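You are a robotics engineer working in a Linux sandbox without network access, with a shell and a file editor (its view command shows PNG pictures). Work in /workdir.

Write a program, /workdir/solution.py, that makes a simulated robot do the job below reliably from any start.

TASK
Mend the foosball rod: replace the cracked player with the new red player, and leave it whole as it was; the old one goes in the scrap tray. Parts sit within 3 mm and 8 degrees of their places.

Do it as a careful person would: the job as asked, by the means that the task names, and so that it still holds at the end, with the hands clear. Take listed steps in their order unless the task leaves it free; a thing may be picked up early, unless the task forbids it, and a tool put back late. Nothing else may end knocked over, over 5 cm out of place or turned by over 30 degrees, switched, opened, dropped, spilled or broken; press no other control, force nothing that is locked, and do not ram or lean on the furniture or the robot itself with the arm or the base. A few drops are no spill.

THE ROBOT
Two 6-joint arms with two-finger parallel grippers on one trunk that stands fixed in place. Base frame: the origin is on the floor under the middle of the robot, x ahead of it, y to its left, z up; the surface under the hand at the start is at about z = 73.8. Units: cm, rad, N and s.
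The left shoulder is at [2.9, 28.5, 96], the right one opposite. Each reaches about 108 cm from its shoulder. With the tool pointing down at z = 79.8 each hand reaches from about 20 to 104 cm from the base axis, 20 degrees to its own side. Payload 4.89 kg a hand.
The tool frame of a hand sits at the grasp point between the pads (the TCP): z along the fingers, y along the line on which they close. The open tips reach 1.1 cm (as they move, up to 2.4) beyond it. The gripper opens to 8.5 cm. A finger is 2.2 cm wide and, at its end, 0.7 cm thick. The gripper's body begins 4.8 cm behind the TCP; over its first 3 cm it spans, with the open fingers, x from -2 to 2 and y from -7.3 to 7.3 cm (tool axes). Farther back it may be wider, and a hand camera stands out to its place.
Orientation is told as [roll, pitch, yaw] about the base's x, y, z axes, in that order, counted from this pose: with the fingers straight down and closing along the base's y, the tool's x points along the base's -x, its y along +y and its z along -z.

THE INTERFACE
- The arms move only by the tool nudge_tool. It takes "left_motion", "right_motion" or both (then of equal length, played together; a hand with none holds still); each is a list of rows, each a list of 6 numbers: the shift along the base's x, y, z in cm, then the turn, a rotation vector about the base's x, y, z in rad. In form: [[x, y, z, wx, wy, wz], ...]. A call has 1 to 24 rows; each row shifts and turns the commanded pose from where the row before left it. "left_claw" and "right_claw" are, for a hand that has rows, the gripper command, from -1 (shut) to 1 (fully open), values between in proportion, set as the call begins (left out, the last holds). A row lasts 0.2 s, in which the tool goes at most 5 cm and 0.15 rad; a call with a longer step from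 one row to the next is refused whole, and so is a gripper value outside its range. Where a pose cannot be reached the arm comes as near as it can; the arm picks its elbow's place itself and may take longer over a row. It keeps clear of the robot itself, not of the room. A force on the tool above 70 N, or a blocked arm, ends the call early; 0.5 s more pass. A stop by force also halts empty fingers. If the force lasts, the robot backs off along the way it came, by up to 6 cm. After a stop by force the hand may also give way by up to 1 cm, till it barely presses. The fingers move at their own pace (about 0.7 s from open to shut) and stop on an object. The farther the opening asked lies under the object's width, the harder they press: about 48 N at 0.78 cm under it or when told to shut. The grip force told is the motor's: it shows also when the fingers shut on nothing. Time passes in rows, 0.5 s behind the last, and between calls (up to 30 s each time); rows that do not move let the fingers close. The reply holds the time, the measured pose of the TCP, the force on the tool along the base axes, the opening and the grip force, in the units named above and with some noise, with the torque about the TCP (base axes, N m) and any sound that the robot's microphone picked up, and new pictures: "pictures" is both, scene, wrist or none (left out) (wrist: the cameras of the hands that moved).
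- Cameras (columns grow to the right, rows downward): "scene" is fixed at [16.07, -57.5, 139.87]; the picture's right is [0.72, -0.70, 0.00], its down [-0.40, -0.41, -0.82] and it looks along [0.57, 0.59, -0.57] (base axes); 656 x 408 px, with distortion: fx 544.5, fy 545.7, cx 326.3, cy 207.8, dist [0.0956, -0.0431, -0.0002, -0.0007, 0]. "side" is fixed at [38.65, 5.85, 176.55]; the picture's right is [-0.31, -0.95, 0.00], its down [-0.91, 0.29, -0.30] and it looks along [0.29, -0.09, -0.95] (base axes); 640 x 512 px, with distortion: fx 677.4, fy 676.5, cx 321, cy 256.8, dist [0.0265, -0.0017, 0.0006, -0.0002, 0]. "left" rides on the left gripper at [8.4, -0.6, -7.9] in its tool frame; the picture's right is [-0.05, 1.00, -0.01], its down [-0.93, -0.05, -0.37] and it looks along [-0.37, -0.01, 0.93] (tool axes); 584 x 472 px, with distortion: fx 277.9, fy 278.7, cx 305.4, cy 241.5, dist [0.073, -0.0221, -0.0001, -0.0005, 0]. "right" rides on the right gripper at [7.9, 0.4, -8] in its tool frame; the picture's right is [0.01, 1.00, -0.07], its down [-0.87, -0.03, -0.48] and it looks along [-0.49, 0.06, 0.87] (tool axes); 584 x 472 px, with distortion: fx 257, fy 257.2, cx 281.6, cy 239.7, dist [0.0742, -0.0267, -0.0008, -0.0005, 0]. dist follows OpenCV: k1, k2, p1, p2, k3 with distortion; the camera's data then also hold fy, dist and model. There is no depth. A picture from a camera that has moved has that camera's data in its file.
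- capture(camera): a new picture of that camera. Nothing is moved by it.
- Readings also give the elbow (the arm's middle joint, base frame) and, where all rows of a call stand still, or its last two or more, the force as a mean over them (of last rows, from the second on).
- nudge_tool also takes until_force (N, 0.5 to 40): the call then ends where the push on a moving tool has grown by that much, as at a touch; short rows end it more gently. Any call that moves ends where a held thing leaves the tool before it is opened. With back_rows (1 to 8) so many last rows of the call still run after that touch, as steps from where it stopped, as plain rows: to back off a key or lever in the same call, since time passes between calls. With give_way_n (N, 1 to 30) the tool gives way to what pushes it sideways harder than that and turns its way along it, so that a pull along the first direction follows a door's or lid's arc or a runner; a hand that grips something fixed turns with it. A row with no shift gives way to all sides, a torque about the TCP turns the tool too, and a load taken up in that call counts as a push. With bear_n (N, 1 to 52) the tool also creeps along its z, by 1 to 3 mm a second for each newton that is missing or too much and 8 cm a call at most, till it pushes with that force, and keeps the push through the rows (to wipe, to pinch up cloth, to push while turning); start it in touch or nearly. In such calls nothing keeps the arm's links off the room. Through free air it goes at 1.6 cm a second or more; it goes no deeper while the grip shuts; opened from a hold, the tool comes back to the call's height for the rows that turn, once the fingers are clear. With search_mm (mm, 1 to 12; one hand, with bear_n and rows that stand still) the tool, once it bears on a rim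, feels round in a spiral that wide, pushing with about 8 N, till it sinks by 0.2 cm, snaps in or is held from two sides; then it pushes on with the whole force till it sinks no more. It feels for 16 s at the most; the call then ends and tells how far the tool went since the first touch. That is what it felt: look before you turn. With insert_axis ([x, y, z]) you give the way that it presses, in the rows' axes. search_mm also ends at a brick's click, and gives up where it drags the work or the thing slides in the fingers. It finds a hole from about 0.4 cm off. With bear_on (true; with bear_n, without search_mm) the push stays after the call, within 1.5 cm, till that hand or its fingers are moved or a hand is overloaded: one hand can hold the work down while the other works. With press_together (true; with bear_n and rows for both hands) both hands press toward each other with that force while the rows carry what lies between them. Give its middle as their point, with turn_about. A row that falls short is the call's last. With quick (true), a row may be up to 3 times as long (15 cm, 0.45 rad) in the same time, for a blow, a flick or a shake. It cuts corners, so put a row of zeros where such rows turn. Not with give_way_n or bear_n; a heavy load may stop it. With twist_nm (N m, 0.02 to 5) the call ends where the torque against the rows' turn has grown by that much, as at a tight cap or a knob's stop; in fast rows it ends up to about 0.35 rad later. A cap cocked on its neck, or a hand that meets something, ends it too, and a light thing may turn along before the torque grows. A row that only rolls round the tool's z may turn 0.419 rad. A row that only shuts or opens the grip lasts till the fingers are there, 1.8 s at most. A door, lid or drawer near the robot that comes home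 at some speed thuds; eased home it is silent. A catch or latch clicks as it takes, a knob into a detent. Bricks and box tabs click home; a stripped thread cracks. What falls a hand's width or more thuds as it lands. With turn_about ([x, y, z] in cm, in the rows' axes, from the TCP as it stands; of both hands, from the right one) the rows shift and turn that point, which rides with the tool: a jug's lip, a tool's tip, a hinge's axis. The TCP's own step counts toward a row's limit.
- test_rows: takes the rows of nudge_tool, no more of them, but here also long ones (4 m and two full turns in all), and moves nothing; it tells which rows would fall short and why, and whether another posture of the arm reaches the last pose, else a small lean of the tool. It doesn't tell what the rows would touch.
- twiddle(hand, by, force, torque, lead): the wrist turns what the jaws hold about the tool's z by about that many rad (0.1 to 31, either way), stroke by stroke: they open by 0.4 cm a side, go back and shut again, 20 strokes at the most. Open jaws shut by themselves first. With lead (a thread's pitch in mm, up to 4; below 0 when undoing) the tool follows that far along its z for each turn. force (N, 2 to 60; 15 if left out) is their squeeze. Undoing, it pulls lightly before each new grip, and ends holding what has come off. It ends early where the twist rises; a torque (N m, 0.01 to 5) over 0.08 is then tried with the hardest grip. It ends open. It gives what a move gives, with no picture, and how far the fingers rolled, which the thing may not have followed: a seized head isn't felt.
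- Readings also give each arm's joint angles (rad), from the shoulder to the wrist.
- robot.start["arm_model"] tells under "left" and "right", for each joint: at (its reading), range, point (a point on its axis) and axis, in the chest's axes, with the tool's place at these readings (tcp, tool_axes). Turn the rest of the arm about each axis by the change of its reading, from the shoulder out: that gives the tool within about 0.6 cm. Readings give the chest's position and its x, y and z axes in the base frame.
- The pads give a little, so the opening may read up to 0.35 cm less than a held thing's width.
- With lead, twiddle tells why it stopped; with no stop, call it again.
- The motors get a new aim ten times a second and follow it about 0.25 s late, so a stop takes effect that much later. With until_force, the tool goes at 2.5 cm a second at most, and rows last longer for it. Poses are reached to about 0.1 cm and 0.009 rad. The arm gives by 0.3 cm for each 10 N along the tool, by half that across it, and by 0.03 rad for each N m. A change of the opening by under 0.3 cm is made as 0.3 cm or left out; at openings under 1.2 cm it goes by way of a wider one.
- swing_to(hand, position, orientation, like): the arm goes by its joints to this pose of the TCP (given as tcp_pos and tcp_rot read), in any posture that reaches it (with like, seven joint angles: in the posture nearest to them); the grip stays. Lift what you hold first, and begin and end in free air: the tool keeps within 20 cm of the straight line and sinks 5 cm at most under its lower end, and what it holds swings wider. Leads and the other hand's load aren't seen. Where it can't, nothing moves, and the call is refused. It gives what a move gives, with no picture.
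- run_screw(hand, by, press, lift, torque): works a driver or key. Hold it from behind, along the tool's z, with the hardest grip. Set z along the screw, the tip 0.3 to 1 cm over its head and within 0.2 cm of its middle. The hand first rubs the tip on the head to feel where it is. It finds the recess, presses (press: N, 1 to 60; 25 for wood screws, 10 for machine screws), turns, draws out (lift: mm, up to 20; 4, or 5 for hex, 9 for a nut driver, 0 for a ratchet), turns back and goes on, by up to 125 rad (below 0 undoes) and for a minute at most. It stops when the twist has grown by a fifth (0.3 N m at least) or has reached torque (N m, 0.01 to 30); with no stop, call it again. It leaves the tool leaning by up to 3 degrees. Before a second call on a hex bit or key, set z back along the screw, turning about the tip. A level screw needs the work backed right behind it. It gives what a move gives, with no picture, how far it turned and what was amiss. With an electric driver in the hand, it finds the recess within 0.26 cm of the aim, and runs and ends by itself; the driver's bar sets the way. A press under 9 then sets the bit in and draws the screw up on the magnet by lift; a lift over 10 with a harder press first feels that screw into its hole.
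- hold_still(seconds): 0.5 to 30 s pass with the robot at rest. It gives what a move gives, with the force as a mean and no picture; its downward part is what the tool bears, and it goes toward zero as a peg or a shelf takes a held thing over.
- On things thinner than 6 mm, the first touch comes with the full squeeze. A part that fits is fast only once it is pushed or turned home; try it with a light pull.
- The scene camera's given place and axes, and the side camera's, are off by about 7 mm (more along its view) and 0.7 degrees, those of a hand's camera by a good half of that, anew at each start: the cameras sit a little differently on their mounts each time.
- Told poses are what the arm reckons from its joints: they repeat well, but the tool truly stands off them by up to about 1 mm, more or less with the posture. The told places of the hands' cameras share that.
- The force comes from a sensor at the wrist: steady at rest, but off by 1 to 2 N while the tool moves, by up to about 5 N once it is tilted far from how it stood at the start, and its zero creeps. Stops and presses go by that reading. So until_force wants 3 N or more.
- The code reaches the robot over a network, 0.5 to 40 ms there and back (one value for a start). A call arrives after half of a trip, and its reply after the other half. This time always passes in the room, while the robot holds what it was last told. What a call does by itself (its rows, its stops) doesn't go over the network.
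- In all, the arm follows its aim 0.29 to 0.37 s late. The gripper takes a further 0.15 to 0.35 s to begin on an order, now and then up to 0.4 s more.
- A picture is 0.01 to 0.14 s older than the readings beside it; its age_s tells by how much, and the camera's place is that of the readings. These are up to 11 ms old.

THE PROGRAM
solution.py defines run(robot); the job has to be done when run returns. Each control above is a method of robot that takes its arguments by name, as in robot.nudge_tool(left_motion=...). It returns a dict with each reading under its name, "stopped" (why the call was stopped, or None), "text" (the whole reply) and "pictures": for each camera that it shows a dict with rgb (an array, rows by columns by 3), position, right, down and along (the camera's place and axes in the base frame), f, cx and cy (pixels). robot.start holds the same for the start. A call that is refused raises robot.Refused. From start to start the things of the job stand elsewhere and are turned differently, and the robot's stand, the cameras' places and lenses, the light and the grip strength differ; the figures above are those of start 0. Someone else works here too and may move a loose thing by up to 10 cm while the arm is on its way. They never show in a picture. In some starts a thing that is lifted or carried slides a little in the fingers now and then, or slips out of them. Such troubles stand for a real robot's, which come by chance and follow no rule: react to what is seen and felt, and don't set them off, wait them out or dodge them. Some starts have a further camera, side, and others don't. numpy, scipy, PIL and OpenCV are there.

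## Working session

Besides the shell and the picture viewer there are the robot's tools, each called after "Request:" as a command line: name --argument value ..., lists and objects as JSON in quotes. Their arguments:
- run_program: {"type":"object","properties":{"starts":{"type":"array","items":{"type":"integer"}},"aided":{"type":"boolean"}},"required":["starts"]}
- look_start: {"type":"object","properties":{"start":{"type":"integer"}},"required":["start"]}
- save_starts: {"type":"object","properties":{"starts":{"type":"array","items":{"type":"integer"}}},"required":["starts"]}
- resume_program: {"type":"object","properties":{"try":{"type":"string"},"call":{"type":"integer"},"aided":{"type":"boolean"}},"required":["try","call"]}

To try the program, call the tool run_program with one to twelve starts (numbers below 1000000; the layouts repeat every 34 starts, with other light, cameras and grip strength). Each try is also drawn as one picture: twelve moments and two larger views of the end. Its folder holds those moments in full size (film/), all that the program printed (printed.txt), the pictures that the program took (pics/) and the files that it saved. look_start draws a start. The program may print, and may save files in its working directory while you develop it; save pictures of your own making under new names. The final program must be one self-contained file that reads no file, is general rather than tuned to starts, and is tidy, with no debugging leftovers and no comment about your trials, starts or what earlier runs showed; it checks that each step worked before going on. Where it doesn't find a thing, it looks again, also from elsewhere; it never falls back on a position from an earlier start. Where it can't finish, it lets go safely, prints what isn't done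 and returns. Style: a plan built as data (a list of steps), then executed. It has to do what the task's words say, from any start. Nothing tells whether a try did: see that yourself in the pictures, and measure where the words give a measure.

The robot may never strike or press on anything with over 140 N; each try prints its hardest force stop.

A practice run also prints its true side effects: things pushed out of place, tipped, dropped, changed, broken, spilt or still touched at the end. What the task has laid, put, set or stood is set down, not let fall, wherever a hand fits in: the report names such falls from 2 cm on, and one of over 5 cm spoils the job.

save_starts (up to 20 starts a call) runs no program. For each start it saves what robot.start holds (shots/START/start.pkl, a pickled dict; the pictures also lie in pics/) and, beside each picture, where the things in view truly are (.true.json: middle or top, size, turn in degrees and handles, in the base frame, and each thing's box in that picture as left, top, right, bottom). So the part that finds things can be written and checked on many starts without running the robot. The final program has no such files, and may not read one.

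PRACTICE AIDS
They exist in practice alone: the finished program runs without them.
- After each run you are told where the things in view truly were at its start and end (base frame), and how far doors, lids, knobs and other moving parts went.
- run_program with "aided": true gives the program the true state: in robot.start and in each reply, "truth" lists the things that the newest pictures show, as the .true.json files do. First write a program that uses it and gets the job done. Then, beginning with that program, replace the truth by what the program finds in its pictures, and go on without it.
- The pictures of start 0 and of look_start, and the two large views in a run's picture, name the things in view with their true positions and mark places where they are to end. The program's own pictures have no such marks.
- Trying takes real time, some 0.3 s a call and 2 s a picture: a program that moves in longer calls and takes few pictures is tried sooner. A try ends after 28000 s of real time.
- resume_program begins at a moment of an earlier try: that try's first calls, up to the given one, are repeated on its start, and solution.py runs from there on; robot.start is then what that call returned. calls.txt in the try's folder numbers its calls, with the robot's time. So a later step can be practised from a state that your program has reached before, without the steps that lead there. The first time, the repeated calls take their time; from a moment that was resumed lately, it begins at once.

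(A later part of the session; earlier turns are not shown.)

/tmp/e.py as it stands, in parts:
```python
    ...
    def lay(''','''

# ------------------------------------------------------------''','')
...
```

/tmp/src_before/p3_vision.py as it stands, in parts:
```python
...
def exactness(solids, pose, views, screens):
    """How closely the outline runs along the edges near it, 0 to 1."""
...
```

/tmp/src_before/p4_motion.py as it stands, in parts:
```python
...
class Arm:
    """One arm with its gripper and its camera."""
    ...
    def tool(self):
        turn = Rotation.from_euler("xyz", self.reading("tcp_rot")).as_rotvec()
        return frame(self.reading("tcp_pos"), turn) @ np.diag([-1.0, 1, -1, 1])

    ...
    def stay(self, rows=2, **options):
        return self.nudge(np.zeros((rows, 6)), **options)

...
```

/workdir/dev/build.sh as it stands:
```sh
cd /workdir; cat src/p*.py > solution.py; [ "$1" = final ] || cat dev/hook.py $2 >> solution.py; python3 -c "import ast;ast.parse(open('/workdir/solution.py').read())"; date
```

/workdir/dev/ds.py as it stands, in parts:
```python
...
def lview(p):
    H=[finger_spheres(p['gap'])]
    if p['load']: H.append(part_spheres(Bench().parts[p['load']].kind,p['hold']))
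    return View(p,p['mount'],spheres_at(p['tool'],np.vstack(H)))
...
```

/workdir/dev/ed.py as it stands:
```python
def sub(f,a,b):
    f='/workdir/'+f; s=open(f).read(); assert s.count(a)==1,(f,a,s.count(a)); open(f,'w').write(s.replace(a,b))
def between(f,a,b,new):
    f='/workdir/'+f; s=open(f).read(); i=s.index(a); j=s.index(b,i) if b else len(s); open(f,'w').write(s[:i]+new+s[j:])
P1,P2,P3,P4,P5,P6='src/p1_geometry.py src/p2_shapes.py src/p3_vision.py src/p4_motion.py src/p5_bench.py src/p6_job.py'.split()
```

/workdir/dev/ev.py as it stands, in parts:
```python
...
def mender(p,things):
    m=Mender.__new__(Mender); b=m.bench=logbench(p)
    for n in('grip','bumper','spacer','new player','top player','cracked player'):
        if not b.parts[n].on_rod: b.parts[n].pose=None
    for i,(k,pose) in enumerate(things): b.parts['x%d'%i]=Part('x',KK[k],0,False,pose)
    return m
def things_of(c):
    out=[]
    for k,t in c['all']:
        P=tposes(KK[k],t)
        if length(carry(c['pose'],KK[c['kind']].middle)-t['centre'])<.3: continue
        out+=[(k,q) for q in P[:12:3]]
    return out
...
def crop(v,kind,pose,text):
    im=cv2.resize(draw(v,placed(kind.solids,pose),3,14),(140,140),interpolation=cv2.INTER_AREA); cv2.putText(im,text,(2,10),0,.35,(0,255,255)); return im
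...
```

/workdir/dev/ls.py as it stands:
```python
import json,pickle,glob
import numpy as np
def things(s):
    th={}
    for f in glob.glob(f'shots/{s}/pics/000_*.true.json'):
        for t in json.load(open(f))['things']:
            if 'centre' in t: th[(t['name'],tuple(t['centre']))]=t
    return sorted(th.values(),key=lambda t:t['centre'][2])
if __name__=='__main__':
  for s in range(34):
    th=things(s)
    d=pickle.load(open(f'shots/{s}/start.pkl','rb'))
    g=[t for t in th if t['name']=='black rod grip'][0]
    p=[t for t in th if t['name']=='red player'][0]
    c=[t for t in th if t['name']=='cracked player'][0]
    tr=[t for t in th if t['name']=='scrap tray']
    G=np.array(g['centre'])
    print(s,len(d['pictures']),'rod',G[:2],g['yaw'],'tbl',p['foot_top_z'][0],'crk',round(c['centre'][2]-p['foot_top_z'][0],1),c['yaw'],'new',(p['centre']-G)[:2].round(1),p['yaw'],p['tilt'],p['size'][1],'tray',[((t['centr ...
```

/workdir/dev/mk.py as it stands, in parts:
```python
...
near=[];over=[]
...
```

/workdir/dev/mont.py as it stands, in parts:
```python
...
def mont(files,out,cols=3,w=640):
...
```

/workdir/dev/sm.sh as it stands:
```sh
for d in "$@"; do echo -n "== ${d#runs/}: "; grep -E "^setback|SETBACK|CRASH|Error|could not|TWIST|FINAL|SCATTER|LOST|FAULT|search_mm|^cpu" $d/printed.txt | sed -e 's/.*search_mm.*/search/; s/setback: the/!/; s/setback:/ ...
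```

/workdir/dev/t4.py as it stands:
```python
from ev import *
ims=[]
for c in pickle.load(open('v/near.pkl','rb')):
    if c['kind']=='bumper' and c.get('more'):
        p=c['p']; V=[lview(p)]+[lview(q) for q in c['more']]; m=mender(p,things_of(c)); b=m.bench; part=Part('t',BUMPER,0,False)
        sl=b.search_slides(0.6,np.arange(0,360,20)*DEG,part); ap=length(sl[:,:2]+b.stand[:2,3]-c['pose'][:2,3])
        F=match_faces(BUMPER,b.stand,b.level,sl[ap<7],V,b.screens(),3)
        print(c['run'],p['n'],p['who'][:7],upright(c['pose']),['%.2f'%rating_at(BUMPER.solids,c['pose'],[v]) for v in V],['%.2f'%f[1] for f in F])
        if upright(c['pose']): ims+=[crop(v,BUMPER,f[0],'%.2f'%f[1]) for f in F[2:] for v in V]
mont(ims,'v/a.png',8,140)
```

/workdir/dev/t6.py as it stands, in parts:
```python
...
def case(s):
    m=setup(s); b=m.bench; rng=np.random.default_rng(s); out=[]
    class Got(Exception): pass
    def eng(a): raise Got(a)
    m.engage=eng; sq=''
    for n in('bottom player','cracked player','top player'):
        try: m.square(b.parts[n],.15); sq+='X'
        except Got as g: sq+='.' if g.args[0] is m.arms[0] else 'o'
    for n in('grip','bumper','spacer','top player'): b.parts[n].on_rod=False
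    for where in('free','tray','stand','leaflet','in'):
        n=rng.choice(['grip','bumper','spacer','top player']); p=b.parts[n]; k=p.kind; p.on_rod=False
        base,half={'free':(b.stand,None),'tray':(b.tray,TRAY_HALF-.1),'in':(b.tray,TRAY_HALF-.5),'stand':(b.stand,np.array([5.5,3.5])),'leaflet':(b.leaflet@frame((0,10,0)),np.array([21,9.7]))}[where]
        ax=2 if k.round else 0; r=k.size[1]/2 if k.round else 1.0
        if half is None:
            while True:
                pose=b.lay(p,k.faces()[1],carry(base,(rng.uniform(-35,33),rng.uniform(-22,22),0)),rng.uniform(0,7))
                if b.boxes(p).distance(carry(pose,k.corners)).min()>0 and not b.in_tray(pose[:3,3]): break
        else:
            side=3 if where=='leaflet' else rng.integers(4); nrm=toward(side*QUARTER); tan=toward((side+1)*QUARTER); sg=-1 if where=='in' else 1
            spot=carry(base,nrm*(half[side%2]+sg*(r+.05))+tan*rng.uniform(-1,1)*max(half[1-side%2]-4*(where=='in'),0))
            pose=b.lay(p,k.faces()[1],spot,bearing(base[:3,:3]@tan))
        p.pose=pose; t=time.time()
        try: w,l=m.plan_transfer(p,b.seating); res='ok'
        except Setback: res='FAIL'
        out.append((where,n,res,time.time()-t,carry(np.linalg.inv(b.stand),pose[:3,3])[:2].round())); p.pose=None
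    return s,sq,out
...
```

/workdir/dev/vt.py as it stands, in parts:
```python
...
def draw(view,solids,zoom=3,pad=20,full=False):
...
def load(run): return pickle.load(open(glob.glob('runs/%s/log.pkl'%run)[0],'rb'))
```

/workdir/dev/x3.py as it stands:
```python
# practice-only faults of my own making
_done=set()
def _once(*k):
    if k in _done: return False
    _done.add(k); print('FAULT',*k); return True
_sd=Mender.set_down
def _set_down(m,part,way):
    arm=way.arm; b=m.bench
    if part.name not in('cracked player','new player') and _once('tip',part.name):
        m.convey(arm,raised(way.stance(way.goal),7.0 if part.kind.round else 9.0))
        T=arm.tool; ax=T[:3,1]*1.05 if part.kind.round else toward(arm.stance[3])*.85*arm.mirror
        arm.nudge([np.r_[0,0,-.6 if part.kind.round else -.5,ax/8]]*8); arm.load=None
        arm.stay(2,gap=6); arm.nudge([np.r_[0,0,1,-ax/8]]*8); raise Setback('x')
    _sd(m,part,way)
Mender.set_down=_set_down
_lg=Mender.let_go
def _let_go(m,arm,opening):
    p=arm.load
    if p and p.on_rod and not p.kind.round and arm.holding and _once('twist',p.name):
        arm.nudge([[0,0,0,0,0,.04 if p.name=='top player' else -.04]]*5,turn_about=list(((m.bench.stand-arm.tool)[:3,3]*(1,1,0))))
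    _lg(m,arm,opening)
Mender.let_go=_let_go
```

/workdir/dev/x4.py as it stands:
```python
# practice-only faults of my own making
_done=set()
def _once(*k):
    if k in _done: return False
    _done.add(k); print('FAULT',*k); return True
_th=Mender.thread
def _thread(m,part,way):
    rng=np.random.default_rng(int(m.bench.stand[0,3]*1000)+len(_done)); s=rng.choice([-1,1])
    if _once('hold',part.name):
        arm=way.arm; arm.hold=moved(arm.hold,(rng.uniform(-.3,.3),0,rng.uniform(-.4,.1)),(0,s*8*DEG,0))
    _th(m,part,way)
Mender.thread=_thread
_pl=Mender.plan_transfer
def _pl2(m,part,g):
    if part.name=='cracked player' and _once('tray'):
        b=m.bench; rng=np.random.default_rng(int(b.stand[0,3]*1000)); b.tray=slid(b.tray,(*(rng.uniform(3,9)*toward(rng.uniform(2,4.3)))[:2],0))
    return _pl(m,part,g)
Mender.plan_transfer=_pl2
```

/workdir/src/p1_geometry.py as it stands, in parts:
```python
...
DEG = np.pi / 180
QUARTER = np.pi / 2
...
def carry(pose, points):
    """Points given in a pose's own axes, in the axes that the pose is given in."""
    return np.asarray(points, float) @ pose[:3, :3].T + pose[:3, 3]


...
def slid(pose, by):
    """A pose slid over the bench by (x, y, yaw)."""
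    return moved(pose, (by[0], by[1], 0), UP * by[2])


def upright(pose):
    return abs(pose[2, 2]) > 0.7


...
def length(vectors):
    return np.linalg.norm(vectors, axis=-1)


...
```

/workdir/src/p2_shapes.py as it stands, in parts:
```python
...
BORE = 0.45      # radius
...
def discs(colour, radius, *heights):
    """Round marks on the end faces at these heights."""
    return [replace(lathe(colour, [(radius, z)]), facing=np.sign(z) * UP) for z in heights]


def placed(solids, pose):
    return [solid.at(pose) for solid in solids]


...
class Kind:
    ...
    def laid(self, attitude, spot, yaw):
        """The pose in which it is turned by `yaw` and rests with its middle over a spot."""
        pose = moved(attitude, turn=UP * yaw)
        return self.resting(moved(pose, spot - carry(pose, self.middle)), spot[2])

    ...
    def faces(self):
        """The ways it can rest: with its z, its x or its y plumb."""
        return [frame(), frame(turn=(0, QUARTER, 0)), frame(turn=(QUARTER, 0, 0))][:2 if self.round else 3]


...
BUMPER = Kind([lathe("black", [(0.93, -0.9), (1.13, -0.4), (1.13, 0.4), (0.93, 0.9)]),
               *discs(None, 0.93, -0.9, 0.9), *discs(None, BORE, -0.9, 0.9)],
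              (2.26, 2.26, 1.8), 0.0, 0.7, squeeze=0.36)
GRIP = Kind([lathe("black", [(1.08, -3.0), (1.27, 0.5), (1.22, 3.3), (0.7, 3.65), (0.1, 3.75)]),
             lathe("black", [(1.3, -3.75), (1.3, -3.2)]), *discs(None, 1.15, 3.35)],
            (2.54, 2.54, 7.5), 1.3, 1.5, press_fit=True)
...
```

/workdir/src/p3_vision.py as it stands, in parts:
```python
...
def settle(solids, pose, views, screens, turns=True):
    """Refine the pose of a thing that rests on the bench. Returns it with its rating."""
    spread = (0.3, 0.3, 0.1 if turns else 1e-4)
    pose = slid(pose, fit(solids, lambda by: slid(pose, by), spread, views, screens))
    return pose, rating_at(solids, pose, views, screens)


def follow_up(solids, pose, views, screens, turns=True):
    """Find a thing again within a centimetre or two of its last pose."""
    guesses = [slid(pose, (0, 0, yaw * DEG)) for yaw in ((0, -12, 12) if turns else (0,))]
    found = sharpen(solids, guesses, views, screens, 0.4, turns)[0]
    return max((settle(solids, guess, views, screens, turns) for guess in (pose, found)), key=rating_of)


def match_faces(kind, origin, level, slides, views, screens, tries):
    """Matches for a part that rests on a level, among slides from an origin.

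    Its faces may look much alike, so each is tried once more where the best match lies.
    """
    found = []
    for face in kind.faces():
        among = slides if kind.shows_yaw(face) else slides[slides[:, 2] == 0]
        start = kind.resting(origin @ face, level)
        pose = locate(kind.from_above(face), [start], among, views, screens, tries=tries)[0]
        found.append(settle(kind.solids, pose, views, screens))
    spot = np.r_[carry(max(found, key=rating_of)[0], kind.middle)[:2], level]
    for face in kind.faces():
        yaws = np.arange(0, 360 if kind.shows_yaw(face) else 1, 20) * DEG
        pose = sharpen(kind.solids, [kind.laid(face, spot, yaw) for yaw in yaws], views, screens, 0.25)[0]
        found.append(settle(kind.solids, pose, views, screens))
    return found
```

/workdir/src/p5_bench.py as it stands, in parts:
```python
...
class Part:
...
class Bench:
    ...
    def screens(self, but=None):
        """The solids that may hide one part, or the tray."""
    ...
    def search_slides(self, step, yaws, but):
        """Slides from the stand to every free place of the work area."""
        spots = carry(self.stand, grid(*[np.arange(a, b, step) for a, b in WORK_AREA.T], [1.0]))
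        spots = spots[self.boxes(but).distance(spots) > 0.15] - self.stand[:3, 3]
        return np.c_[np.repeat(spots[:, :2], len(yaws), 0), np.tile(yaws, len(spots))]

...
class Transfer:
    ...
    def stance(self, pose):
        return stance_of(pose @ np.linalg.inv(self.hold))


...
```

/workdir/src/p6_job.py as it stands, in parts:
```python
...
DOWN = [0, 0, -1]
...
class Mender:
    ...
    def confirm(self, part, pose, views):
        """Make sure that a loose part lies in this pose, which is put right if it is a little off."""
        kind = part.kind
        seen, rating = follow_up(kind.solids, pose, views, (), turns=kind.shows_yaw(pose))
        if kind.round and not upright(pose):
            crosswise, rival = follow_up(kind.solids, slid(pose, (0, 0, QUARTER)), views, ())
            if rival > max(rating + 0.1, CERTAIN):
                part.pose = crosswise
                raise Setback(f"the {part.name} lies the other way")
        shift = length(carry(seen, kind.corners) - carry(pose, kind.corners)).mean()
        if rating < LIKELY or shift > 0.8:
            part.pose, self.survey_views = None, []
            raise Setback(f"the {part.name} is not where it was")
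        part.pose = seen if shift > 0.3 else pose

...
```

View /workdir/v/a.png

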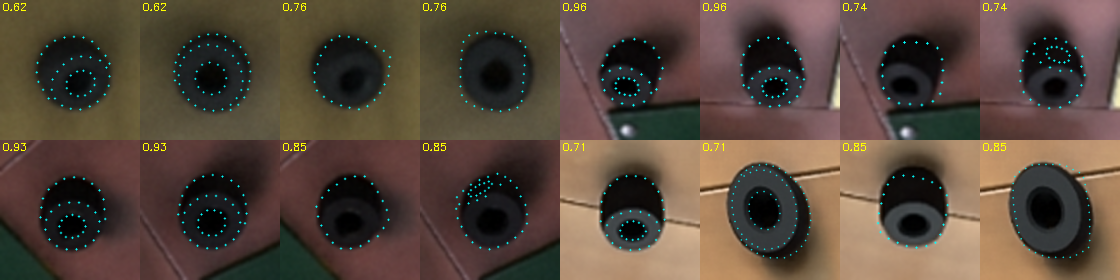

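```bash
cd /workdir && export OMP_NUM_THREADS=1 OPENBLAS_NUM_THREADS=1 && python3 - <<'E'
exec(open('dev/ed.py').read())
sub(P2,'*discs(None, BORE, -0.9, 0.9)','*discs("black", BORE, -0.9, 0.9)')
s=open('dev/t6.py').read().replace('b.lay(p,k.faces()[1],','k.laid(k.faces()[rng.integers(1,len(k.faces()))],'); open('dev/t6.py','w').write(s)
E
python3 dev/t4.py | grep True; time python3 dev/t6.py
```

```text
011_start43 90 look_at True ['0.66', '0.84'] ['0.83', '0.75', '0.84', '0.76']
010_start26 104  True ['0.95', '0.97'] ['0.96', '0.70', '0.96', '0.75']
010_start26 91  True ['0.82', '0.92'] ['0.93', '0.80', '0.93', '0.86']
012_start60 229 look_at True ['0.99', '0.85'] ['0.90', '0.83', '0.93', '0.85']
[(4, 'o..')]
free max t 3 
tray max t 5 12:bum[-36   4]
stand max t 5 1:bum[1 5] 3:spa[4 4] 31:spa[-1  4]
leaflet max t 3 0:spa[31  6] 2:bum[34 20] 3:spa[-1 21] 5:gri[40 23] 6:gri[36 19] 10:top[36 13] 11:spa[ 6 12] 12:spa[37 21] 13:top[30 24] 17:bum[3 7] 18:spa[ 0 16] 20:top[ 1 13] 27:bum[37 23] 29:top[37 16]
in max t 11 12:bum[-29  -1] 22:gri[-22   2]
real	1m45.955s
user	3m26.730s
sys	0m0.856s
```

```bash
cd /workdir && export OMP_NUM_THREADS=1 OPENBLAS_NUM_THREADS=1 && (python3 dev/t3.py 0 > /tmp/a0 2>&1 & python3 dev/t3.py 1 > /tmp/a1 2>&1; wait); cat /tmp/a0 /tmp/a1 | grep -E '\!|\?|OTHER|Error' | cut -c1-200; cat /tmp/a0 /tmp/a1 | wc -l
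```

```text
12 r 0.87 gr:1.3 bu:2.6 to:2.3 sp:3.5 cr*:3.4 cr(OTHER):9.9 ne*:1.0 ne:3.7 sp:2.3 to:1.5 bu:1.3 gr:0.6 397 22
34grep: warning: stray \ before !
```

```bash
cd /workdir && export OMP_NUM_THREADS=1 OPENBLAS_NUM_THREADS=1 && time python3 dev/t5.py st
```

```text
0:ok .57 .51 .53 (.19); 1:ok .53 .60 .52 .61; 2:ok .54 .42 .45 .61; 3:ok .50 (.16) .27 .55; 4:ok .56 .54 .48 .51; 5:ok .51 .57 .47 .64; 6:ok .41 .39 (.46) .57; 7:ok .56 .50 .47 .56; 8:ok .50 .51 .53 .59; 9:ok .52 .44 .48 .54; 10:ok .55 .54 .29 .62; 11:ok .52 .48 (.28) .48; 12:ok .52 .38 (.27) .59; 13:ok .56 .19 .44 .56; 14:ok .58 .54 .53 .53; 15:ok .56 .39 (.18) .45; 16:ok .55 .24 (.31) .56; 17:ok .52 .64 .53 .61; 18:ok .53 (.17) (.12) .56; 19:ok .55 .58 .38 .54; 20:ok .47 .56 .48 .59; 21:ok .47 (.23) .48 .61; 22:ok .57 (.16) (.30) .55; 23:ok .51 .52 .41 .56; 24:ok .53 .49 .35 .59; 25:ok .46 .47 .55 .61; 26:ok .51 .54 .45 .57; 27:ok .49 .41 .50 .48; 28:ok .53 .59 .44 .56; 29:ok .42 .52 .43 .57; 30:ok .56 .53 .48 .52; 31:ok .52 .22 (.18) .50; 32:ok .46 .51 .48 .63; 33:ok .50 .57 .21 .56
007_start0 stand 0.54 0.57 leaf 0.81 e1.3 tray 0.81 e0.0 false 0.10 hover 0.40 e0.5 (0.4) false 0.33
007_start26 stand 0.53 0.54 leaf 0.88 e0.3 tray 0.84 e0.0 false 0.21 hover 0.39 e0.1 (0.2) false 0.32
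007_start5 stand 0.54 0.58 leaf 0.89 e0.4 tray 0.81 e0.0 false 0.10 
008_start0 stand 0.54 0.57 leaf 0.80 e1.5 tray 0.84 e0.0 false 0.12 hover 0.42 e0.5 (0.4) false 0.30
008_start12 stand 0.61 0.61 leaf 0.90 e0.3 tray 0.85 e0.0 false 0.36 
008_start13 stand 0.50 0.51 leaf 0.89 e1.0 tray 0.75 e0.0 false 0.07 hover 0.26 e0.1 (0.1) false 0.21
008_start17 stand 0.60 0.58 leaf 0.80 e0.8 tray 0.77 e0.0 false 0.44 hover 0.33 e1.5 (0.1) false 0.20
008_start22 stand 0.61 0.59 leaf 0.90 e0.3 tray 0.73 e0.0 false 0.27 hover 0.40 e0.5 (0.4) false 0.27
008_start26 stand 0.54 0.54 leaf 0.87 e0.3 tray 0.85 e0.0 false 0.08 hover 0.39 e0.2 (0.2) false 0.34
008_start29 stand 0.52 0.55 leaf 0.89 e1.0 tray 0.73 e0.0 false 0.07 hover 0.41 e0.5 (0.6) false 0.32
008_start3 stand 0.61 0.59 leaf 0.88 e0.5 tray 0.82 e0.0 false 0.31 hover 0.32 e1.5 (0.5) false 0.17
008_start31 stand 0.57 0.57 leaf 0.85 e0.6 tray 0.75 e0.0 false 0.13 
008_start7 stand 0.53 0.55 leaf 0.90 e0.9 tray 0.76 e0.0 false 0.27 hover 0.37 e0.3 (0.3) false 0.29
real	2m17.013s
user	3m48.537s
sys	0m12.797s
```

```bash
cd /workdir && cat dev/x3.py > /tmp/x34.py && sed -n '6,$p' dev/x4.py >> /tmp/x34.py && bash dev/build.sh dev /tmp/x34.py
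```

```text
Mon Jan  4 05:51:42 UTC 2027
```

Request:
run_program --starts '[45,49,86,46]' --aided true

```text
start 45: the program ran to its end; ended at 1085 s after 491 calls; force stops 0; side effects: rod spacer on the floor; picture: runs/013_start45/film.png
truly, at the start (base frame, cm): rubber bumper middle [82.2, -20.9, 78.9], turned -83.0 degrees; red player middle [82.4, -22.2, 80.8], turned -83.0 degrees; white spacer middle [82.2, -20.9, 83.6], turned -83.0 degrees; red player middle [77.7, -32.7, 75.6], turned -74.0 degrees; white spacer middle [82.2, -21.0, 89.2], turned -83.0 degrees; red player middle [82.4, -22.2, 91.9], turned -83.0 degrees; rubber bumper middle [82.2, -21.0, 93.9], turned -83.0 degrees; black rod grip middle [82.2, -20.9, 99.8], turned -83.0 degrees; cracked player middle [82.4, -22.2, 86.4], turned -83.0 degrees; scrap tray top [81.1, 3.8, 75.0], turned -93.0 degrees
truly, at the end (base frame, cm): 
                                                                                                                                                                                                                                                                                                                                                                                                                                                                                                                                                                                                                                                                                                                                                                                                                                                                                                                                                                                                                                                                                                                                                                                                                                                                                                                                                                                                                                                                                    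                                                                                                                                                                                                                                                                                                                                                                                                                                                                                                                                                                                                                                                                                                                                                                                                                                                                                                                                                                                                                                                                                                              .

start 49: the program ran to its end; ended at 1016 s after 453 calls; force stops 0; side effects: none; picture: runs/013_start49/film.png
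truly, at the start (base frame, cm): rubber bumper middle [71.0, -23.4, 77.9], turned -80.0 degrees; red player middle [71.2, -24.6, 79.8], turned -80.0 degrees; white spacer middle [71.0, -23.4, 82.6], turned -80.0 degrees; red player middle [81.5, -44.6, 74.6], turned -170.0 degrees; white spacer middle [71.0, -23.4, 88.2], turned -80.0 degrees; red player middle [71.2, -24.7, 90.9], turned -80.0 degrees; rubber bumper middle [71.0, -23.4, 92.8], turned -80.0 degrees; black rod grip middle [71.0, -23.4, 98.8], turned -80.0 degrees; cracked player middle [71.2, -24.6, 85.4], turned -80.0 degrees; scrap tray top [70.9, 5.8, 74.0], turned -91.0 degrees; scrap tray middle [70.9, 5.8, 75.0], turned -91.0 degrees; valve plunger middle [62.7, 30.9, 76.0], turned -110.0 degrees; plunger rest middle [63.1, 31.8, 74.7], turned -110.0 degrees
truly, at the end (base frame, cm): rubber bumper middle [71.0, -23.4, 77.9], turned -80.0 degrees; red player middle [71.2, -24.6, 79.8], turned -80.0 degrees; white spacer middle [71.0, -23.4, 82.6], turned -80.0 degrees; red player middle [71.2, -24.6, 85.4], turned -80.0 degrees; white spacer middle [71.0, -23.3, 88.2], turned -89.0 degrees; red player middle [71.3, -24.6, 90.9], turned -79.0 degrees; rubber bumper middle [71.0, -23.3, 92.9], turned 180.0 degrees; black rod grip middle [71.0, -23.4, 98.8], turned 171.0 degrees; cracked player middle [70.2, 5.5, 75.0], turned -125.0 degrees; scrap tray top [70.9, 5.8, 74.0], turned -91.0 degrees; ball lever middle [55.5, 66.8, 77.8], turned -80.0 degrees
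                                                                                                                                                                                                                                                                                                                                                                                                                                                                                                                                                                                                                                                                                                                                                                                                                                                                                                                                                                                                                                                                                                                                                                                                                                                                                                                                                                                                                                                                                                                                                                                                                                                                                                                                                                                                                                                                                                                                                                                                                                                                                                                                                                                                                                                                                                                                                                                                                                                                                                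                                                                                                  .

start 86: the program ran to its end; ended at 1051 s after 472 calls; force stops 0; side effects: none; picture: runs/013_start86/film.png
truly, at the start (base frame, cm): rubber bumper middle [83.7, 18.7, 78.0], turned -59.0 degrees; red player middle [84.3, 17.6, 79.9], turned -59.0 degrees; white spacer middle [83.7, 18.7, 82.7], turned -59.0 degrees; red player middle [91.9, 27.0, 74.7], turned -50.0 degrees; white spacer middle [83.7, 18.6, 88.2], turned -59.0 degrees; red player middle [84.3, 17.5, 91.0], turned -59.0 degrees; rubber bumper middle [83.7, 18.6, 92.9], turned -59.0 degrees; black rod grip middle [83.7, 18.7, 98.8], turned -59.0 degrees; cracked player middle [84.3, 17.6, 85.4], turned -59.0 degrees; scrap tray top [74.0, 44.8, 74.1], turned -58.0 degrees
truly, at the end (base frame, cm): rubber bumper middle [83.7, 18.7, 78.0], turned -59.0 degrees; red player middle [84.3, 17.6, 79.9], turned -59.0 degrees; white spacer middle [83.7, 18.7, 82.7], turned -59.0 degrees; red player middle [84.3, 17.5, 85.4], turned -61.0 degrees; white spacer middle [83.7, 18.6, 88.2], turned 56.0 degrees; red player middle [84.3, 17.5, 91.0], turned -60.0 degrees; rubber bumper middle [83.7, 18.7, 92.9], turned 143.0 degrees; black rod grip middle [83.7, 18.7, 98.8], turned 98.0 degrees; cracked player middle [73.9, 44.2, 75.1], turned 31.0 degrees; scrap tray top [74.0, 44.8, 74.1], turned -58.0 degrees
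                                                                                                                                                                                                                                                                                                                                                                                                                                                                                                                                                                                                                                                                                                                                                                                                                                                                                                                                                                                                                                                                                                                                                                                                                                                                                                                                                                                                                                                                                                                                                                                                                                                                                                                                                                                                                                                                                                                                                                                                                                                                                                                                                                                                                                                                                                                                                                                                                                                                                                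                                                                                                  .

start 46: the program ran to its end; ended at 798 s after 343 calls; force stops 0; side effects: none; picture: runs/013_start46/film.png
truly, at the start (base frame, cm): rubber bumper middle [83.9, -20.1, 77.7], turned -129.0 degrees; red player middle [83.1, -21.1, 79.6], turned -129.0 degrees; white spacer middle [83.9, -20.1, 82.4], turned -129.0 degrees; red player middle [76.7, -15.0, 74.4], turned 4.0 degrees; white spacer middle [83.9, -20.1, 87.9], turned -129.0 degrees; red player middle [83.1, -21.1, 90.7], turned -129.0 degrees; rubber bumper middle [83.9, -20.1, 92.6], turned -129.0 degrees; black rod grip middle [83.9, -20.1, 98.5], turned -129.0 degrees; cracked player middle [83.1, -21.1, 85.1], turned -129.0 degrees; scrap tray top [103.0, 0.2, 73.8], turned -123.0 degrees
truly, at the end (base frame, cm): rubber bumper middle [83.9, -20.1, 77.7], turned -129.0 degrees; red player middle [83.1, -21.1, 79.6], turned -129.0 degrees; white spacer middle [83.9, -20.1, 82.4], turned -129.0 degrees; red player middle [82.9, -20.9, 85.2], turned -140.0 degrees; white spacer middle [83.9, -20.0, 88.0], turned 68.0 degrees; red player middle [65.8, -22.2, 74.4], turned 141.0 degrees; rubber bumper middle [85.0, -32.2, 74.3], turned 117.0 degrees; black rod grip middle [73.2, -38.4, 77.1], turned -46.0 degrees; cracked player middle [101.4, -1.5, 74.8], turned -39.0 degrees; scrap tray top [103.0, 0.2, 73.8], turned -123.0 degrees; white bumper body middle [46.4, -59.6, 74.9], turned -106.0 degrees; skirt spring middle [42.4, -54.3, 73.8], turned -87.0 degrees; pinball playfield piece middle [31.5, -74.7, 76.9], turned -82.0 degrees; yellow bumper skirt middle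 [45.1, -44.0, 74.2], turned -143.0 degrees; red bumper cap middle [54.8, -53.4, 74.4], turned -129.0 degrees
                                                                                                                                                                                                                                                                                                                                                                                                                                                                                                                                                                                                                                                                                                                                                                                                                                                                                                                                                                                                                                                                                                                                                                                                                                                                                                                                                                                                                                                                                                                                                                                                                                                                                                                                                                                                                                                                                                                                                                                                                                                                                                                                                                                                                                                                                                                                                                                  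                                                                                                                                                                                                                .
```

```bash
cd /workdir && bash dev/sm.sh runs/013_*; cat dev/sh.sh; grep -nE "PLAN|FAULT|setback|could not" runs/013_start46/printed.txt | tail -22 | cut -c1-160
```

```text
== 013_start45: FAULT tip grip;! x;FAULT tip bumper;! x;FAULT tip top;! top slipped;FAULT tip spacer;! x;FAULT tray;! something lies under the cracked;! cracked slipped;FAULT hold new;search;! new sticks short of its seat;FAULT twist new;FAULT hold spacer;! spacer sticks short of its seat;! spacer slipped;6 ! spacer was not found;could not put back the spacer: it went wrong too often;cpu 198;

== 013_start46: FAULT tip grip;! x;FAULT tip bumper;! x;FAULT tip top;! x;FAULT tip spacer;! x;FAULT tray;! something lies under the cracked;FAULT hold new;search;! new sticks short of its seat;FAULT twist new;FAULT hold spacer;search;! spacer sticks short of its seat;FAULT hold top;2 search;! top sticks short of its seat;could not put back the top: there is no free place for the top player;cpu 111;

== 013_start49: FAULT tip grip;! x;FAULT tip bumper;! x;FAULT tip top;! x;FAULT tip spacer;! x;FAULT tray;! something lies under the cracked;FAULT hold new;search;! new sticks short of its seat;search;! new sticks short of its seat;search;FAULT twist new;FAULT hold spacer;search;! top slipped;FAULT hold top;! top slipped;! jaws did not close on the top;search;FAULT twist top;FAULT hold bumper;search;FAULT hold grip;search;! grip sticks short of its seat;search;bot -1.5 /0;new -13.5 /-13;top 12.0 /11;! a stood askew;bot 0.0 /0;new 0.0 /0;top 1.5 /1;cpu 121;

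== 013_start86: FAULT tip grip;! x;FAULT tip bumper;! x;FAULT tip top;! x;FAULT tip spacer;! x;FAULT tray;! something lies under the cracked;FAULT hold new;search;! new sticks short of its seat;FAULT twist new;FAULT hold spacer;search;! spacer sticks short of its seat;FAULT hold top;! top sticks short of its seat;search;FAULT twist top;FAULT hold bumper;search;FAULT hold grip;! grip slipped;5 ! grip gone;bot -1.5 /-0;new -12.0 /-11;top 10.5 /12;! a stood askew;bot -1.5 /-0;new -3.0 /-2;top 0.0 /-1;cpu 130;

# show log lines compactly: sh.sh run pattern before after [max]
grep -m${5:-1} -E -B$3 -A$4 "$2" runs/$1/printed.txt | grep -v "rating" | sed -e "s/stopped in row \([0-9]*\) ([a-z ]*): the/stop\1/; s/force on the tool changed.*/F/; s/'until_force'/uf/; s/follow<//; s/, /,/g; s/  */ /g" | cut -c1-${6:-150}
185:FAULT tip spacer
192:setback: x
211:PLAN spacer right True cost 4.1 w 1.5 [  -4.    9.    3. -138.   38.] [-12.   1.   3. -90. -52.] cpu 0.2
233:FAULT tray
234:PLAN cracked player right False cost 3.0 w 1.7 [  1.  -0.  13. 180.  41.] [ 15.  -9.   3. 180.  41.] cpu 8.3
250:PLAN cracked player left True cost 10.4 w 1.7 [ 13.  -9.   3. 180. -30.] [-22.  -0.   3. -90. -30.] cpu 9.8
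271:setback: something lies under the cracked player
310:PLAN cracked player left True cost 10.0 w 1.7 [ 13. -10.   3.  30.  38.] [-25.  -0.   3.  90.  38.] cpu 9.2
331:PLAN new player right False cost 0.9 w 1.7 [  2. -10.   3. 133.  10.] [ 12. -11.   3.  90.  10.] cpu 0.4
348:PLAN new player right True cost 3.3 w 1.7 [ 12.  -9.   3. -90.  34.] [   1.    0.   14. -180.   34.] cpu 0.0
358:FAULT hold new player
370:setback: the new player sticks short of its seat
408:PLAN new player right True cost 2.0 w 1.7 [ 12.  -9.   3. 180.  41.] [   1.    0.   13. -180.   41.] cpu 0.0
425:FAULT twist new player
430:PLAN spacer right True cost 10.0 w 1.5 [-12.   3.   3. 120.  27.] [  0.  -0.  16. 120.  27.] cpu 0.0
441:FAULT hold spacer
453:setback: the spacer sticks short of its seat
486:PLAN spacer right True cost 3.2 w 1.5 [  -2.   10.    3. -143.   34.] [-0. -1. 16. 90. 34.] cpu 0.0
509:PLAN top player right True cost 1.5 w 1.7 [-16. -14.   3. 141.  27.] [   1.   -0.   19. -180.   27.] cpu 0.0
517:FAULT hold top player
530:setback: the top player sticks short of its seat
544:could not put back the top player: there is no free place for the top player
```

```bash
cd /workdir && bash dev/sh.sh 013_start46 "FAULT hold top" 0 26 1 140; echo; bash dev/sh.sh 013_start45 "FAULT hold spacer" 0 22 1 140; echo;  bash dev/sh.sh 013_start86 "grip slipped" 0 130 1 140 | grep -E "CMP|PLAN|setb"
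```

```text
FAULT hold top player
 #322 739.7 r go<convey 7 [82.98,-6.53,80.36] F [0.4,0.2,-1.8] gap 1.71 38.5 ['hardest press of base,trunk or arm so far: 55 N','stops so fa
 #323 742.1 r go<convey 9 [82.97,-6.59,101.68] F [0.4,0.2,-2.3] gap 1.71 38.7 ['hardest press of base,trunk or arm so far: 55 N','stops so f
 #324 744.8 r go<convey 10 [83.36,-20.83,101.73] F [0.3,0.3,-1.2] gap 1.71 39.0 ['hardest press of base,trunk or arm so far: 55 N','stops so
 #325 745.8 r trim<thread 2 [83.37,-20.73,100.96] F [0.5,0.3,-1.3] gap 1.71 38.5 ['hardest press of base,trunk or arm so far: 55 N','stops s
 #326 746.8 r trim<thread 2 [83.35,-20.84,100.98] F [0.3,0.6,-1.4] gap 1.71 38.6 ['hardest press of base,trunk or arm so far: 55 N','stops s
 #327 749.3 r shift<thread 9 {uf: 4} [83.31,-20.85,99.53] F [-0.2,0.3,-0.7] gap 1.71 38.8 ['hardest press of base,trunk or arm so far: 55 N'
 #328 754.0 r stay<thread 2 {'bear_n': 8,'search_mm': 4} [83.28,-20.84,99.49] F [1.4,1.6,-0.2] gap 1.71 38.4 ['the right tool went since the
 #329 763.1 r stay<thread 2 {'bear_n': 8,'search_mm': 7} [83.31,-20.8,99.31] F [1.1,2.4,-0.1] gap 1.71 39.0 ['the right tool went since the 
 #330 764.2 r lower<send_home<thread 22 {uf: 8} [83.32,-20.81,99.3] F [0.1,0.8,0.0] gap 1.71 38.7 ['hardest press of base,trunk or arm so fa
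 stop at 7.10
 #331 765.5 r lower<send_home<thread 22 {uf: 15} [83.3,-20.79,99.26] F [0.6,1.6,-1.5] gap 1.71 39.1 ['hardest press of base,trunk or arm so 
 stop at 7.06
setback: the top player sticks short of its seat
 #332 766.7 r shift<lift<free_hand 3 [83.33,-20.82,101.72] F [-0.1,1.0,-2.1] gap 1.71 38.4 ['hardest press of base,trunk or arm so far: 55 N
 #333 770.1 r go<look_from 14 [79.91,-3.79,109.43] F [-0.8,-0.1,-1.3] gap 1.71 39.0 ['hardest press of base,trunk or arm so far: 55 N','stop
 #335 773.8 r go<look_from 15 [66.61,-22.76,109.45] F [-0.4,-0.4,-1.8] gap 1.71 38.2 ['hardest press of base,trunk or arm so far: 55 N','sto
 #337 779.1 r lower<break_off 19 {uf: 4} [66.51,-22.77,100.1] F [-0.9,-0.4,-0.3] gap 1.71 38.4 ['hardest press of base,trunk or arm so far: 
 #338 783.5 r lower<break_off 19 {uf: 4} [66.58,-22.8,90.78] F [-0.3,-0.2,-0.9] gap 1.71 39.4 ['hardest press of base,trunk or arm so far: 5
 #339 787.7 r lower<break_off 18 {uf: 4} [66.59,-22.82,82.04] F [-0.8,-0.3,-1.1] gap 1.71 38.5 ['hardest press of base,trunk or arm so far: 
 #340 791.5 r lower<break_off 18 {uf: 4} [66.6,-22.79,76.61] F [-0.5,0.0,-0.4] gap 1.71 38.8 ['hardest press of base,trunk or arm so far: 55
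 stop at 0.26
 #341 792.9 r stay<let_go<break_off 2 [66.6,-22.79,76.61] F [-0.3,-0.4,-0.8] gap 3.92 ['hardest press of base,trunk or arm so far: 55 N','st
 #342 794.3 r shift<let_go<break_off 4 [65.49,-21.9,81.41] F [-0.1,-0.1,-1.1] gap 3.92 ['hardest press of base,trunk or arm so far: 55 N','s
 #343 798.3 r go<withdraw 17 [38.04,-58.0,116.04] F [0.4,1.3,-1.3] gap 3.92 0.1 ['hardest press of base,trunk or arm so far: 55 N','stops so

FAULT hold spacer
 #253 593.0 r go<convey 8 [79.98,-38.27,81.69] F [-0.1,-0.4,-1.2] gap 1.48 36.3 
 #254 595.5 r go<convey 9 [79.94,-38.36,103.47] F [-0.1,0.2,-1.6] gap 1.48 36.5 
 #255 598.6 r go<convey 12 [82.15,-20.74,103.49] F [0.1,-0.2,-0.9] gap 1.48 36.3 
 #256 599.7 r trim<thread 2 [82.16,-20.76,102.76] F [0.2,0.4,-1.7] gap 1.48 37.2 
 #257 602.2 r shift<thread 9 {uf: 4} [82.11,-20.77,101.03] F [-0.7,0.8,-0.4] gap 1.48 36.8 
 #258 603.3 r lower<send_home<thread 15 {uf: 8} [82.1,-20.77,100.92] F [0.1,0.7,-1.6] gap 1.48 36.5 ['stop3 F
 stop at 10.55
 #259 604.6 r lower<send_home<thread 15 {uf: 15} [82.1,-20.77,100.89] F [-2.3,2.1,-0.7] gap 1.48 36.9 ['stop4 F
 stop at 10.52
setback: the spacer sticks short of its seat
 #260 605.9 r shift<lift<free_hand 3 [82.15,-20.83,103.49] F [0.0,0.4,-2.2] gap 1.48 37.3 
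 #261 609.0 r go<look_from 12 [68.99,-9.39,110.59] F [-0.5,-0.5,-0.3] gap 1.48 36.8 
 #263 613.1 r go<look_from 17 [71.82,-35.22,110.62] F [0.3,0.9,0.0] gap 1.48 36.3 
 #265 614.8 r go<convey 2 [71.81,-35.25,110.64] F [-0.2,1.2,0.2] gap 1.48 36.9 
 #266 616.6 r go<convey 11 [71.74,-35.24,95.23] F [-0.2,0.8,0.9] gap 0.0 26.6 ['heard: thud','stop6 held thing left the tool; the commanded 
setback: the spacer slipped out of the fingers
 #267 618.3 r stay<let_go<free_hand 2 [71.75,-35.24,95.19] F [-0.3,0.4,0.8] gap 4.48 ['heard: thud,thud,thud,thud']
 #268 619.8 r shift<let_go<free_hand 4 [70.54,-35.41,100.06] F [-0.9,0.8,0.1] gap 4.48 0.1 
 #269 626.0 r go<look_from 10 [68.89,-9.44,110.66] F [-0.6,-0.6,0.0] gap 8.47 0.1 
 #271 628.5 r go<look_from 9 [71.84,-35.28,110.58] F [-0.8,1.2,0.4] gap 8.47 

setback: the grip slipped out of the fingers
PLAN grip left False cost 3.1 w 2.5 [16. -3. 3. 78. 38.] [-12. -2. 3. 108. 38.] cpu 2.2
CMP confirm grip None [[88.2,2.9,74.9]]
setback: the grip is not where it was
PLAN grip left False cost 3.1 w 2.5 [16. -3. 3. 78. 38.] [-12. -2. 3. 108. 38.] cpu 2.3
CMP confirm grip None [[88.2,2.9,74.9]]
setback: the grip is not where it was
PLAN grip left False cost 3.1 w 2.5 [16. -3. 3. 78. 38.] [-12. -2. 3. 108. 38.] cpu 2.4
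CMP confirm grip None [[88.2,2.9,74.9]]
setback: the grip is not where it was
PLAN grip left False cost 3.1 w 2.5 [16. -3. 3. 80. 38.] [-12. -2. 3. 110. 38.] cpu 2.5
CMP confirm grip None [[88.2,2.9,74.9]]
setback: the grip is not where it was
PLAN grip left False cost 3.1 w 2.5 [16. -3. 3. 78. 38.] [-12. -2. 3. 108. 38.] cpu 2.6
```

```bash
cd /workdir && export OMP_NUM_THREADS=1 OPENBLAS_NUM_THREADS=1; grep -l "hardest press" runs/*/printed.txt; bash dev/sh.sh 013_start46 "hardest press" 8 1 1 260; cat > dev/t4.py <<'E'
from ev import *
ims=[]
for p in load('013_start86'):
    q=p['parts']['grip'][1]
    if p['who'].startswith('grasp') and p['n']>330 and q is not None and not upright(q):
        v=lview(p); f,r=follow_up(GRIP.solids,q,[v],()); print(p['n'],r,length(carry(f,GRIP.corners)-carry(q,GRIP.corners)).mean(),q[:3,3],f[:3,3],q[:3,2],f[:3,2]); ims+=[draw(v,placed(GRIP.solids,q),2,40),draw(v,placed(GRIP.solids,f),2,40)]
mont(ims[:2]+ims[-2:],'v/a.png',4,300)
E
python3 dev/t4.py
```

```text
runs/010_start12/printed.txt
runs/013_start46/printed.txt
 #79 184.8 r trim<reach_in 2 [82.12,-22.49,97.11] F [0.1,0.4,-0.2] gap 3.97 ['stops so far: 1']
 #80 187.6 r shift<reach_in<grasp 11 {uf: 6} [83.41,-20.53,92.64] F [-0.3,-0.1,-0.4] gap 3.97 ['stops so far: 1']
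 #81 189.4 r stay<grasp 3 [83.45,-20.55,92.65] F [2.0,-1.5,-0.4] gap 1.71 38.5 ['stops so far: 1']
 #82 192.1 r shift<lift 10 [83.46,-20.56,102.2] F [-0.2,0.2,-1.5] gap 1.71 38.9 ['stops so far: 1']
FAULT tip top player
 #83 194.7 r go<convey 10 [84.53,-7.68,102.2] F [-0.5,-0.8,-0.5] gap 1.71 38.7 ['stops so far: 1']
 #84 196.7 r go<convey 7 [84.59,-7.71,85.29] F [-0.2,0.0,-0.3] gap 1.71 39.0 ['stops so far: 1']
 #85 198.1 r go<convey 4 [84.79,-4.88,85.3] F [0.2,-0.9,-1.0] gap 1.71 39.1 ['stops so far: 1']
 #86 201.1 r take_off<carry_out 8 [83.48,-3.96,82.55] F [0.6,0.3,-0.6] gap 1.71 38.3 ['the right wrist leant on something,up to 59 N','hardest press of base,trunk or arm so far: 55 N','stops so far: 2','stop8 arm was blocked (hand on something outside); the co
 #87 202.7 r stay<take_off 2 [83.48,-3.97,82.52] F [0.7,0.5,-0.7] gap 6.03 ['hardest press of base,trunk or arm so far: 55 N','stops so far: 2']
353 0.5998909204044786 1.1210888156940555 [88.47  2.96 74.92] [87.44  2.53 74.92] [0.94 0.33 0.  ] [0.93 0.36 0.  ]
365 0.6112333303684727 1.0587648058061514 [88.49  2.97 74.92] [87.51  2.58 74.92] [0.94 0.33 0.  ] [0.93 0.36 0.  ]
377 0.5953699469769803 1.138890042259857 [88.48  2.98 74.92] [87.43  2.61 74.92] [0.94 0.33 0.  ] [0.92 0.4  0.  ]
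389 0.6134196056726724 1.07323794562985 [88.46  3.04 74.92] [87.48  2.61 74.92] [0.93 0.36 0.  ] [0.92 0.39 0.  ]
401 0.5941585435925099 1.1394706555251777 [88.48  2.98 74.92] [87.44  2.54 74.92] [0.94 0.33 0.  ] [0.93 0.36 0.  ]
413 0.8314941888022561 0.3447204817058654 [88.24  2.9  74.92] [87.94  2.73 74.92] [-0.93 -0.38  0.  ] [-0.92 -0.38  0.  ]
```

View /workdir/v/a.png

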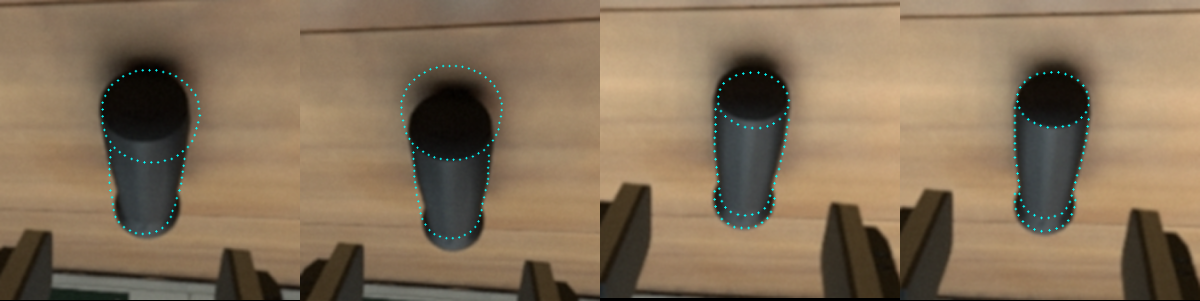

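```bash
cd /workdir && export OMP_NUM_THREADS=1 OPENBLAS_NUM_THREADS=1; bash dev/sh.sh 010_start12 "hardest press" 0 0 1 220; python3 dev/mk.py >/dev/null; cat > dev/t4.py <<'E'
from ev import *
ims=[];seen=set()
for c in pickle.load(open('v/near.pkl','rb')):
    if c['kind']=='grip' and c.get('more') and not upright(c['pose']):
        key=(c['run'],min(c['p']['n'],c['more'][0]['n']))
        if key in seen: continue
        seen.add(key)
        p=c['p']; V=[lview(p)]+[lview(q) for q in c['more']]; m=mender(p,things_of(c)); b=m.bench; part=Part('t',GRIP,0,False)
        sl=b.search_slides(0.6,np.arange(0,360,20)*DEG,part); ap=length(sl[:,:2]+b.stand[:2,3]-c['pose'][:2,3])
        F=match_faces(GRIP,b.stand,b.level,sl[ap<7],V,b.screens(),3); f=max(F,key=rating_of); g=follow_up(GRIP.solids,slid(f[0],(0,0,np.pi)),V,b.screens())
        print(c['run'],p['n'],['%.2f'%f[1] for f in F],'flip %.2f'%g[1])
        if abs(g[1]-f[1])<.08 or g[1]>f[1]: ims+=[crop(v,GRIP,f[0],'%.2f'%f[1]) for f in (f,g) for v in V]
mont(ims[:16],'v/a.png',8,170)
E
python3 dev/t4.py
```

```text
 #44 113.3 r 8 [83.41,-4.12,82.65] F [0.6,-1.9,0.2] gap 1.71 49.8 ['the right wrist leant on something,up to 35 N','hardest press of base,trunk or arm so far: 35 N','stops so far: 1','stop8 arm was blocked; the commanded
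012_start86 66 ['0.21', '0.76', '0.19', '0.76'] flip 0.53
012_start45 35 ['0.21', '0.66', '0.19', '0.66'] flip 0.49
009_start3 66 ['0.24', '0.61', '0.17', '0.74'] flip 0.61
009_start7 68 ['0.23', '0.59', '0.14', '0.59'] flip 0.48
009_start12 62 ['0.23', '0.64', '0.22', '0.75'] flip 0.64
010_start3 84 ['0.22', '0.63', '0.15', '0.75'] flip 0.63
010_start12 80 ['0.22', '0.76', '0.18', '0.77'] flip 0.66
012_start86 37 ['0.27', '0.80', '0.14', '0.80'] flip 0.63
012_start49 37 ['0.22', '0.63', '0.16', '0.74'] flip 0.63
010_start26 85 ['0.28', '0.70', '0.18', '0.70'] flip 0.58
010_start22 95 ['0.17', '0.56', '0.13', '0.56'] flip 0.43
009_start13 61 ['0.23', '0.67', '0.19', '0.67'] flip 0.47
009_start26 69 ['0.24', '0.64', '0.22', '0.64'] flip 0.50
012_start60 35 ['0.26', '0.58', '0.12', '0.56'] flip 0.68
010_start13 76 ['0.17', '0.44', '0.18', '0.44'] flip 0.33
012_start48 36 ['0.20', '0.76', '0.18', '0.76'] flip 0.58
010_start22 97 ['0.27', '0.73', '0.15', '0.74'] flip 0.52
010_start22 81 ['0.19', '0.71', '0.18', '0.71'] flip 0.49
010_start12 88 ['0.24', '0.74', '0.10', '0.74'] flip 0.58Traceback (most recent call last):
  File "/workdir/dev/mk.py", line 35, in <module>
    for k,t in loose(q): th[(KN[k],tuple(np.round(t['centre'])))]=(KN[k],true_pose(k,t))
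                                                                         ~~~~~~~~~^^^^^
  File "/workdir/dev/mk.py", line 17, in true_pose
    P=[max(P,key=lambda q:rate(k.solids,q,np.zeros((1,3)),vs,S)[0]*exactness(k.solids,q,vs,()))]
       ~~~^^^^^^^^^^^^^^^^^^^^^^^^^^^^^^^^^^^^^^^^^^^^^^^^^^^^^^^^^^^^^^^^^^^^^^^^^^^^^^^^^^^^^
  File "/workdir/dev/mk.py", line 17, in <lambda>
    P=[max(P,key=lambda q:rate(k.solids,q,np.zeros((1,3)),vs,S)[0]*exactness(k.solids,q,vs,()))]
                                                                   ^^^^^^^^^
NameError: name 'exactness' is not defined
```

View /workdir/v/a.png

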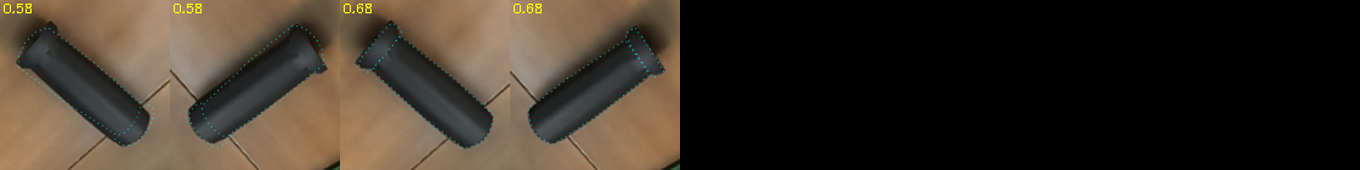

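```bash
cd /workdir && python3 - <<'E'
exec(open('dev/ed.py').read())
sub(P3,'''        found.append(settle(kind.solids, pose, views, screens))
    return found
''','''        found.append(settle(kind.solids, pose, views, screens))
    about_face = slid(max(found, key=rating_of)[0], (0, 0, np.pi))
    return found + [follow_up(kind.solids, about_face, views, screens)]
''')
sub(P3,"Its faces may look much alike, so each is tried once more where the best match lies.","Its faces and its ends may look much alike, so each is tried again where the best match lies.")
sub(P6,'''            crosswise, rival = follow_up(kind.solids, slid(pose, (0, 0, QUARTER)), views, ())
''','''            turned = slid(pose, (0, 0, np.pi if kind.press_fit else QUARTER))
            turned, rival = follow_up(kind.solids, turned, views, ())
''')
sub(P6,'part.pose = crosswise','part.pose = turned')
sub('dev/mk.py','*exactness(k.solids,q,vs,())','')
E
cat > /tmp/x5.py <<'E'
def run(robot):
    arm=Arm(robot,'right')
    def show(t): r=arm.reply; print(t,r['t'],r['right_tcp_pos'],np.round(arm.stance[3:]/DEG,1),r['right_contact_force'],np.round(np.array(r['right_ft_torque'])@arm.tool[:3,:3],2),r['right_finger_gap'],r['stopped'])
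    show('start')
    for f in (12,20,28,36):
        arm.stay(3,bear_n=f,insert_axis=DOWN,bear_on=True); show(f)
E
bash dev/build.sh dev /tmp/x5.py; sed -n '257,261p' runs/013_start45/calls.txt | cut -c1-100
```

```text
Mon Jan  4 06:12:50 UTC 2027
257 598.6 s nudge_tool
258 599.7 s nudge_tool
259 602.2 s nudge_tool
260 603.3 s nudge_tool
261 604.6 s nudge_tool
```

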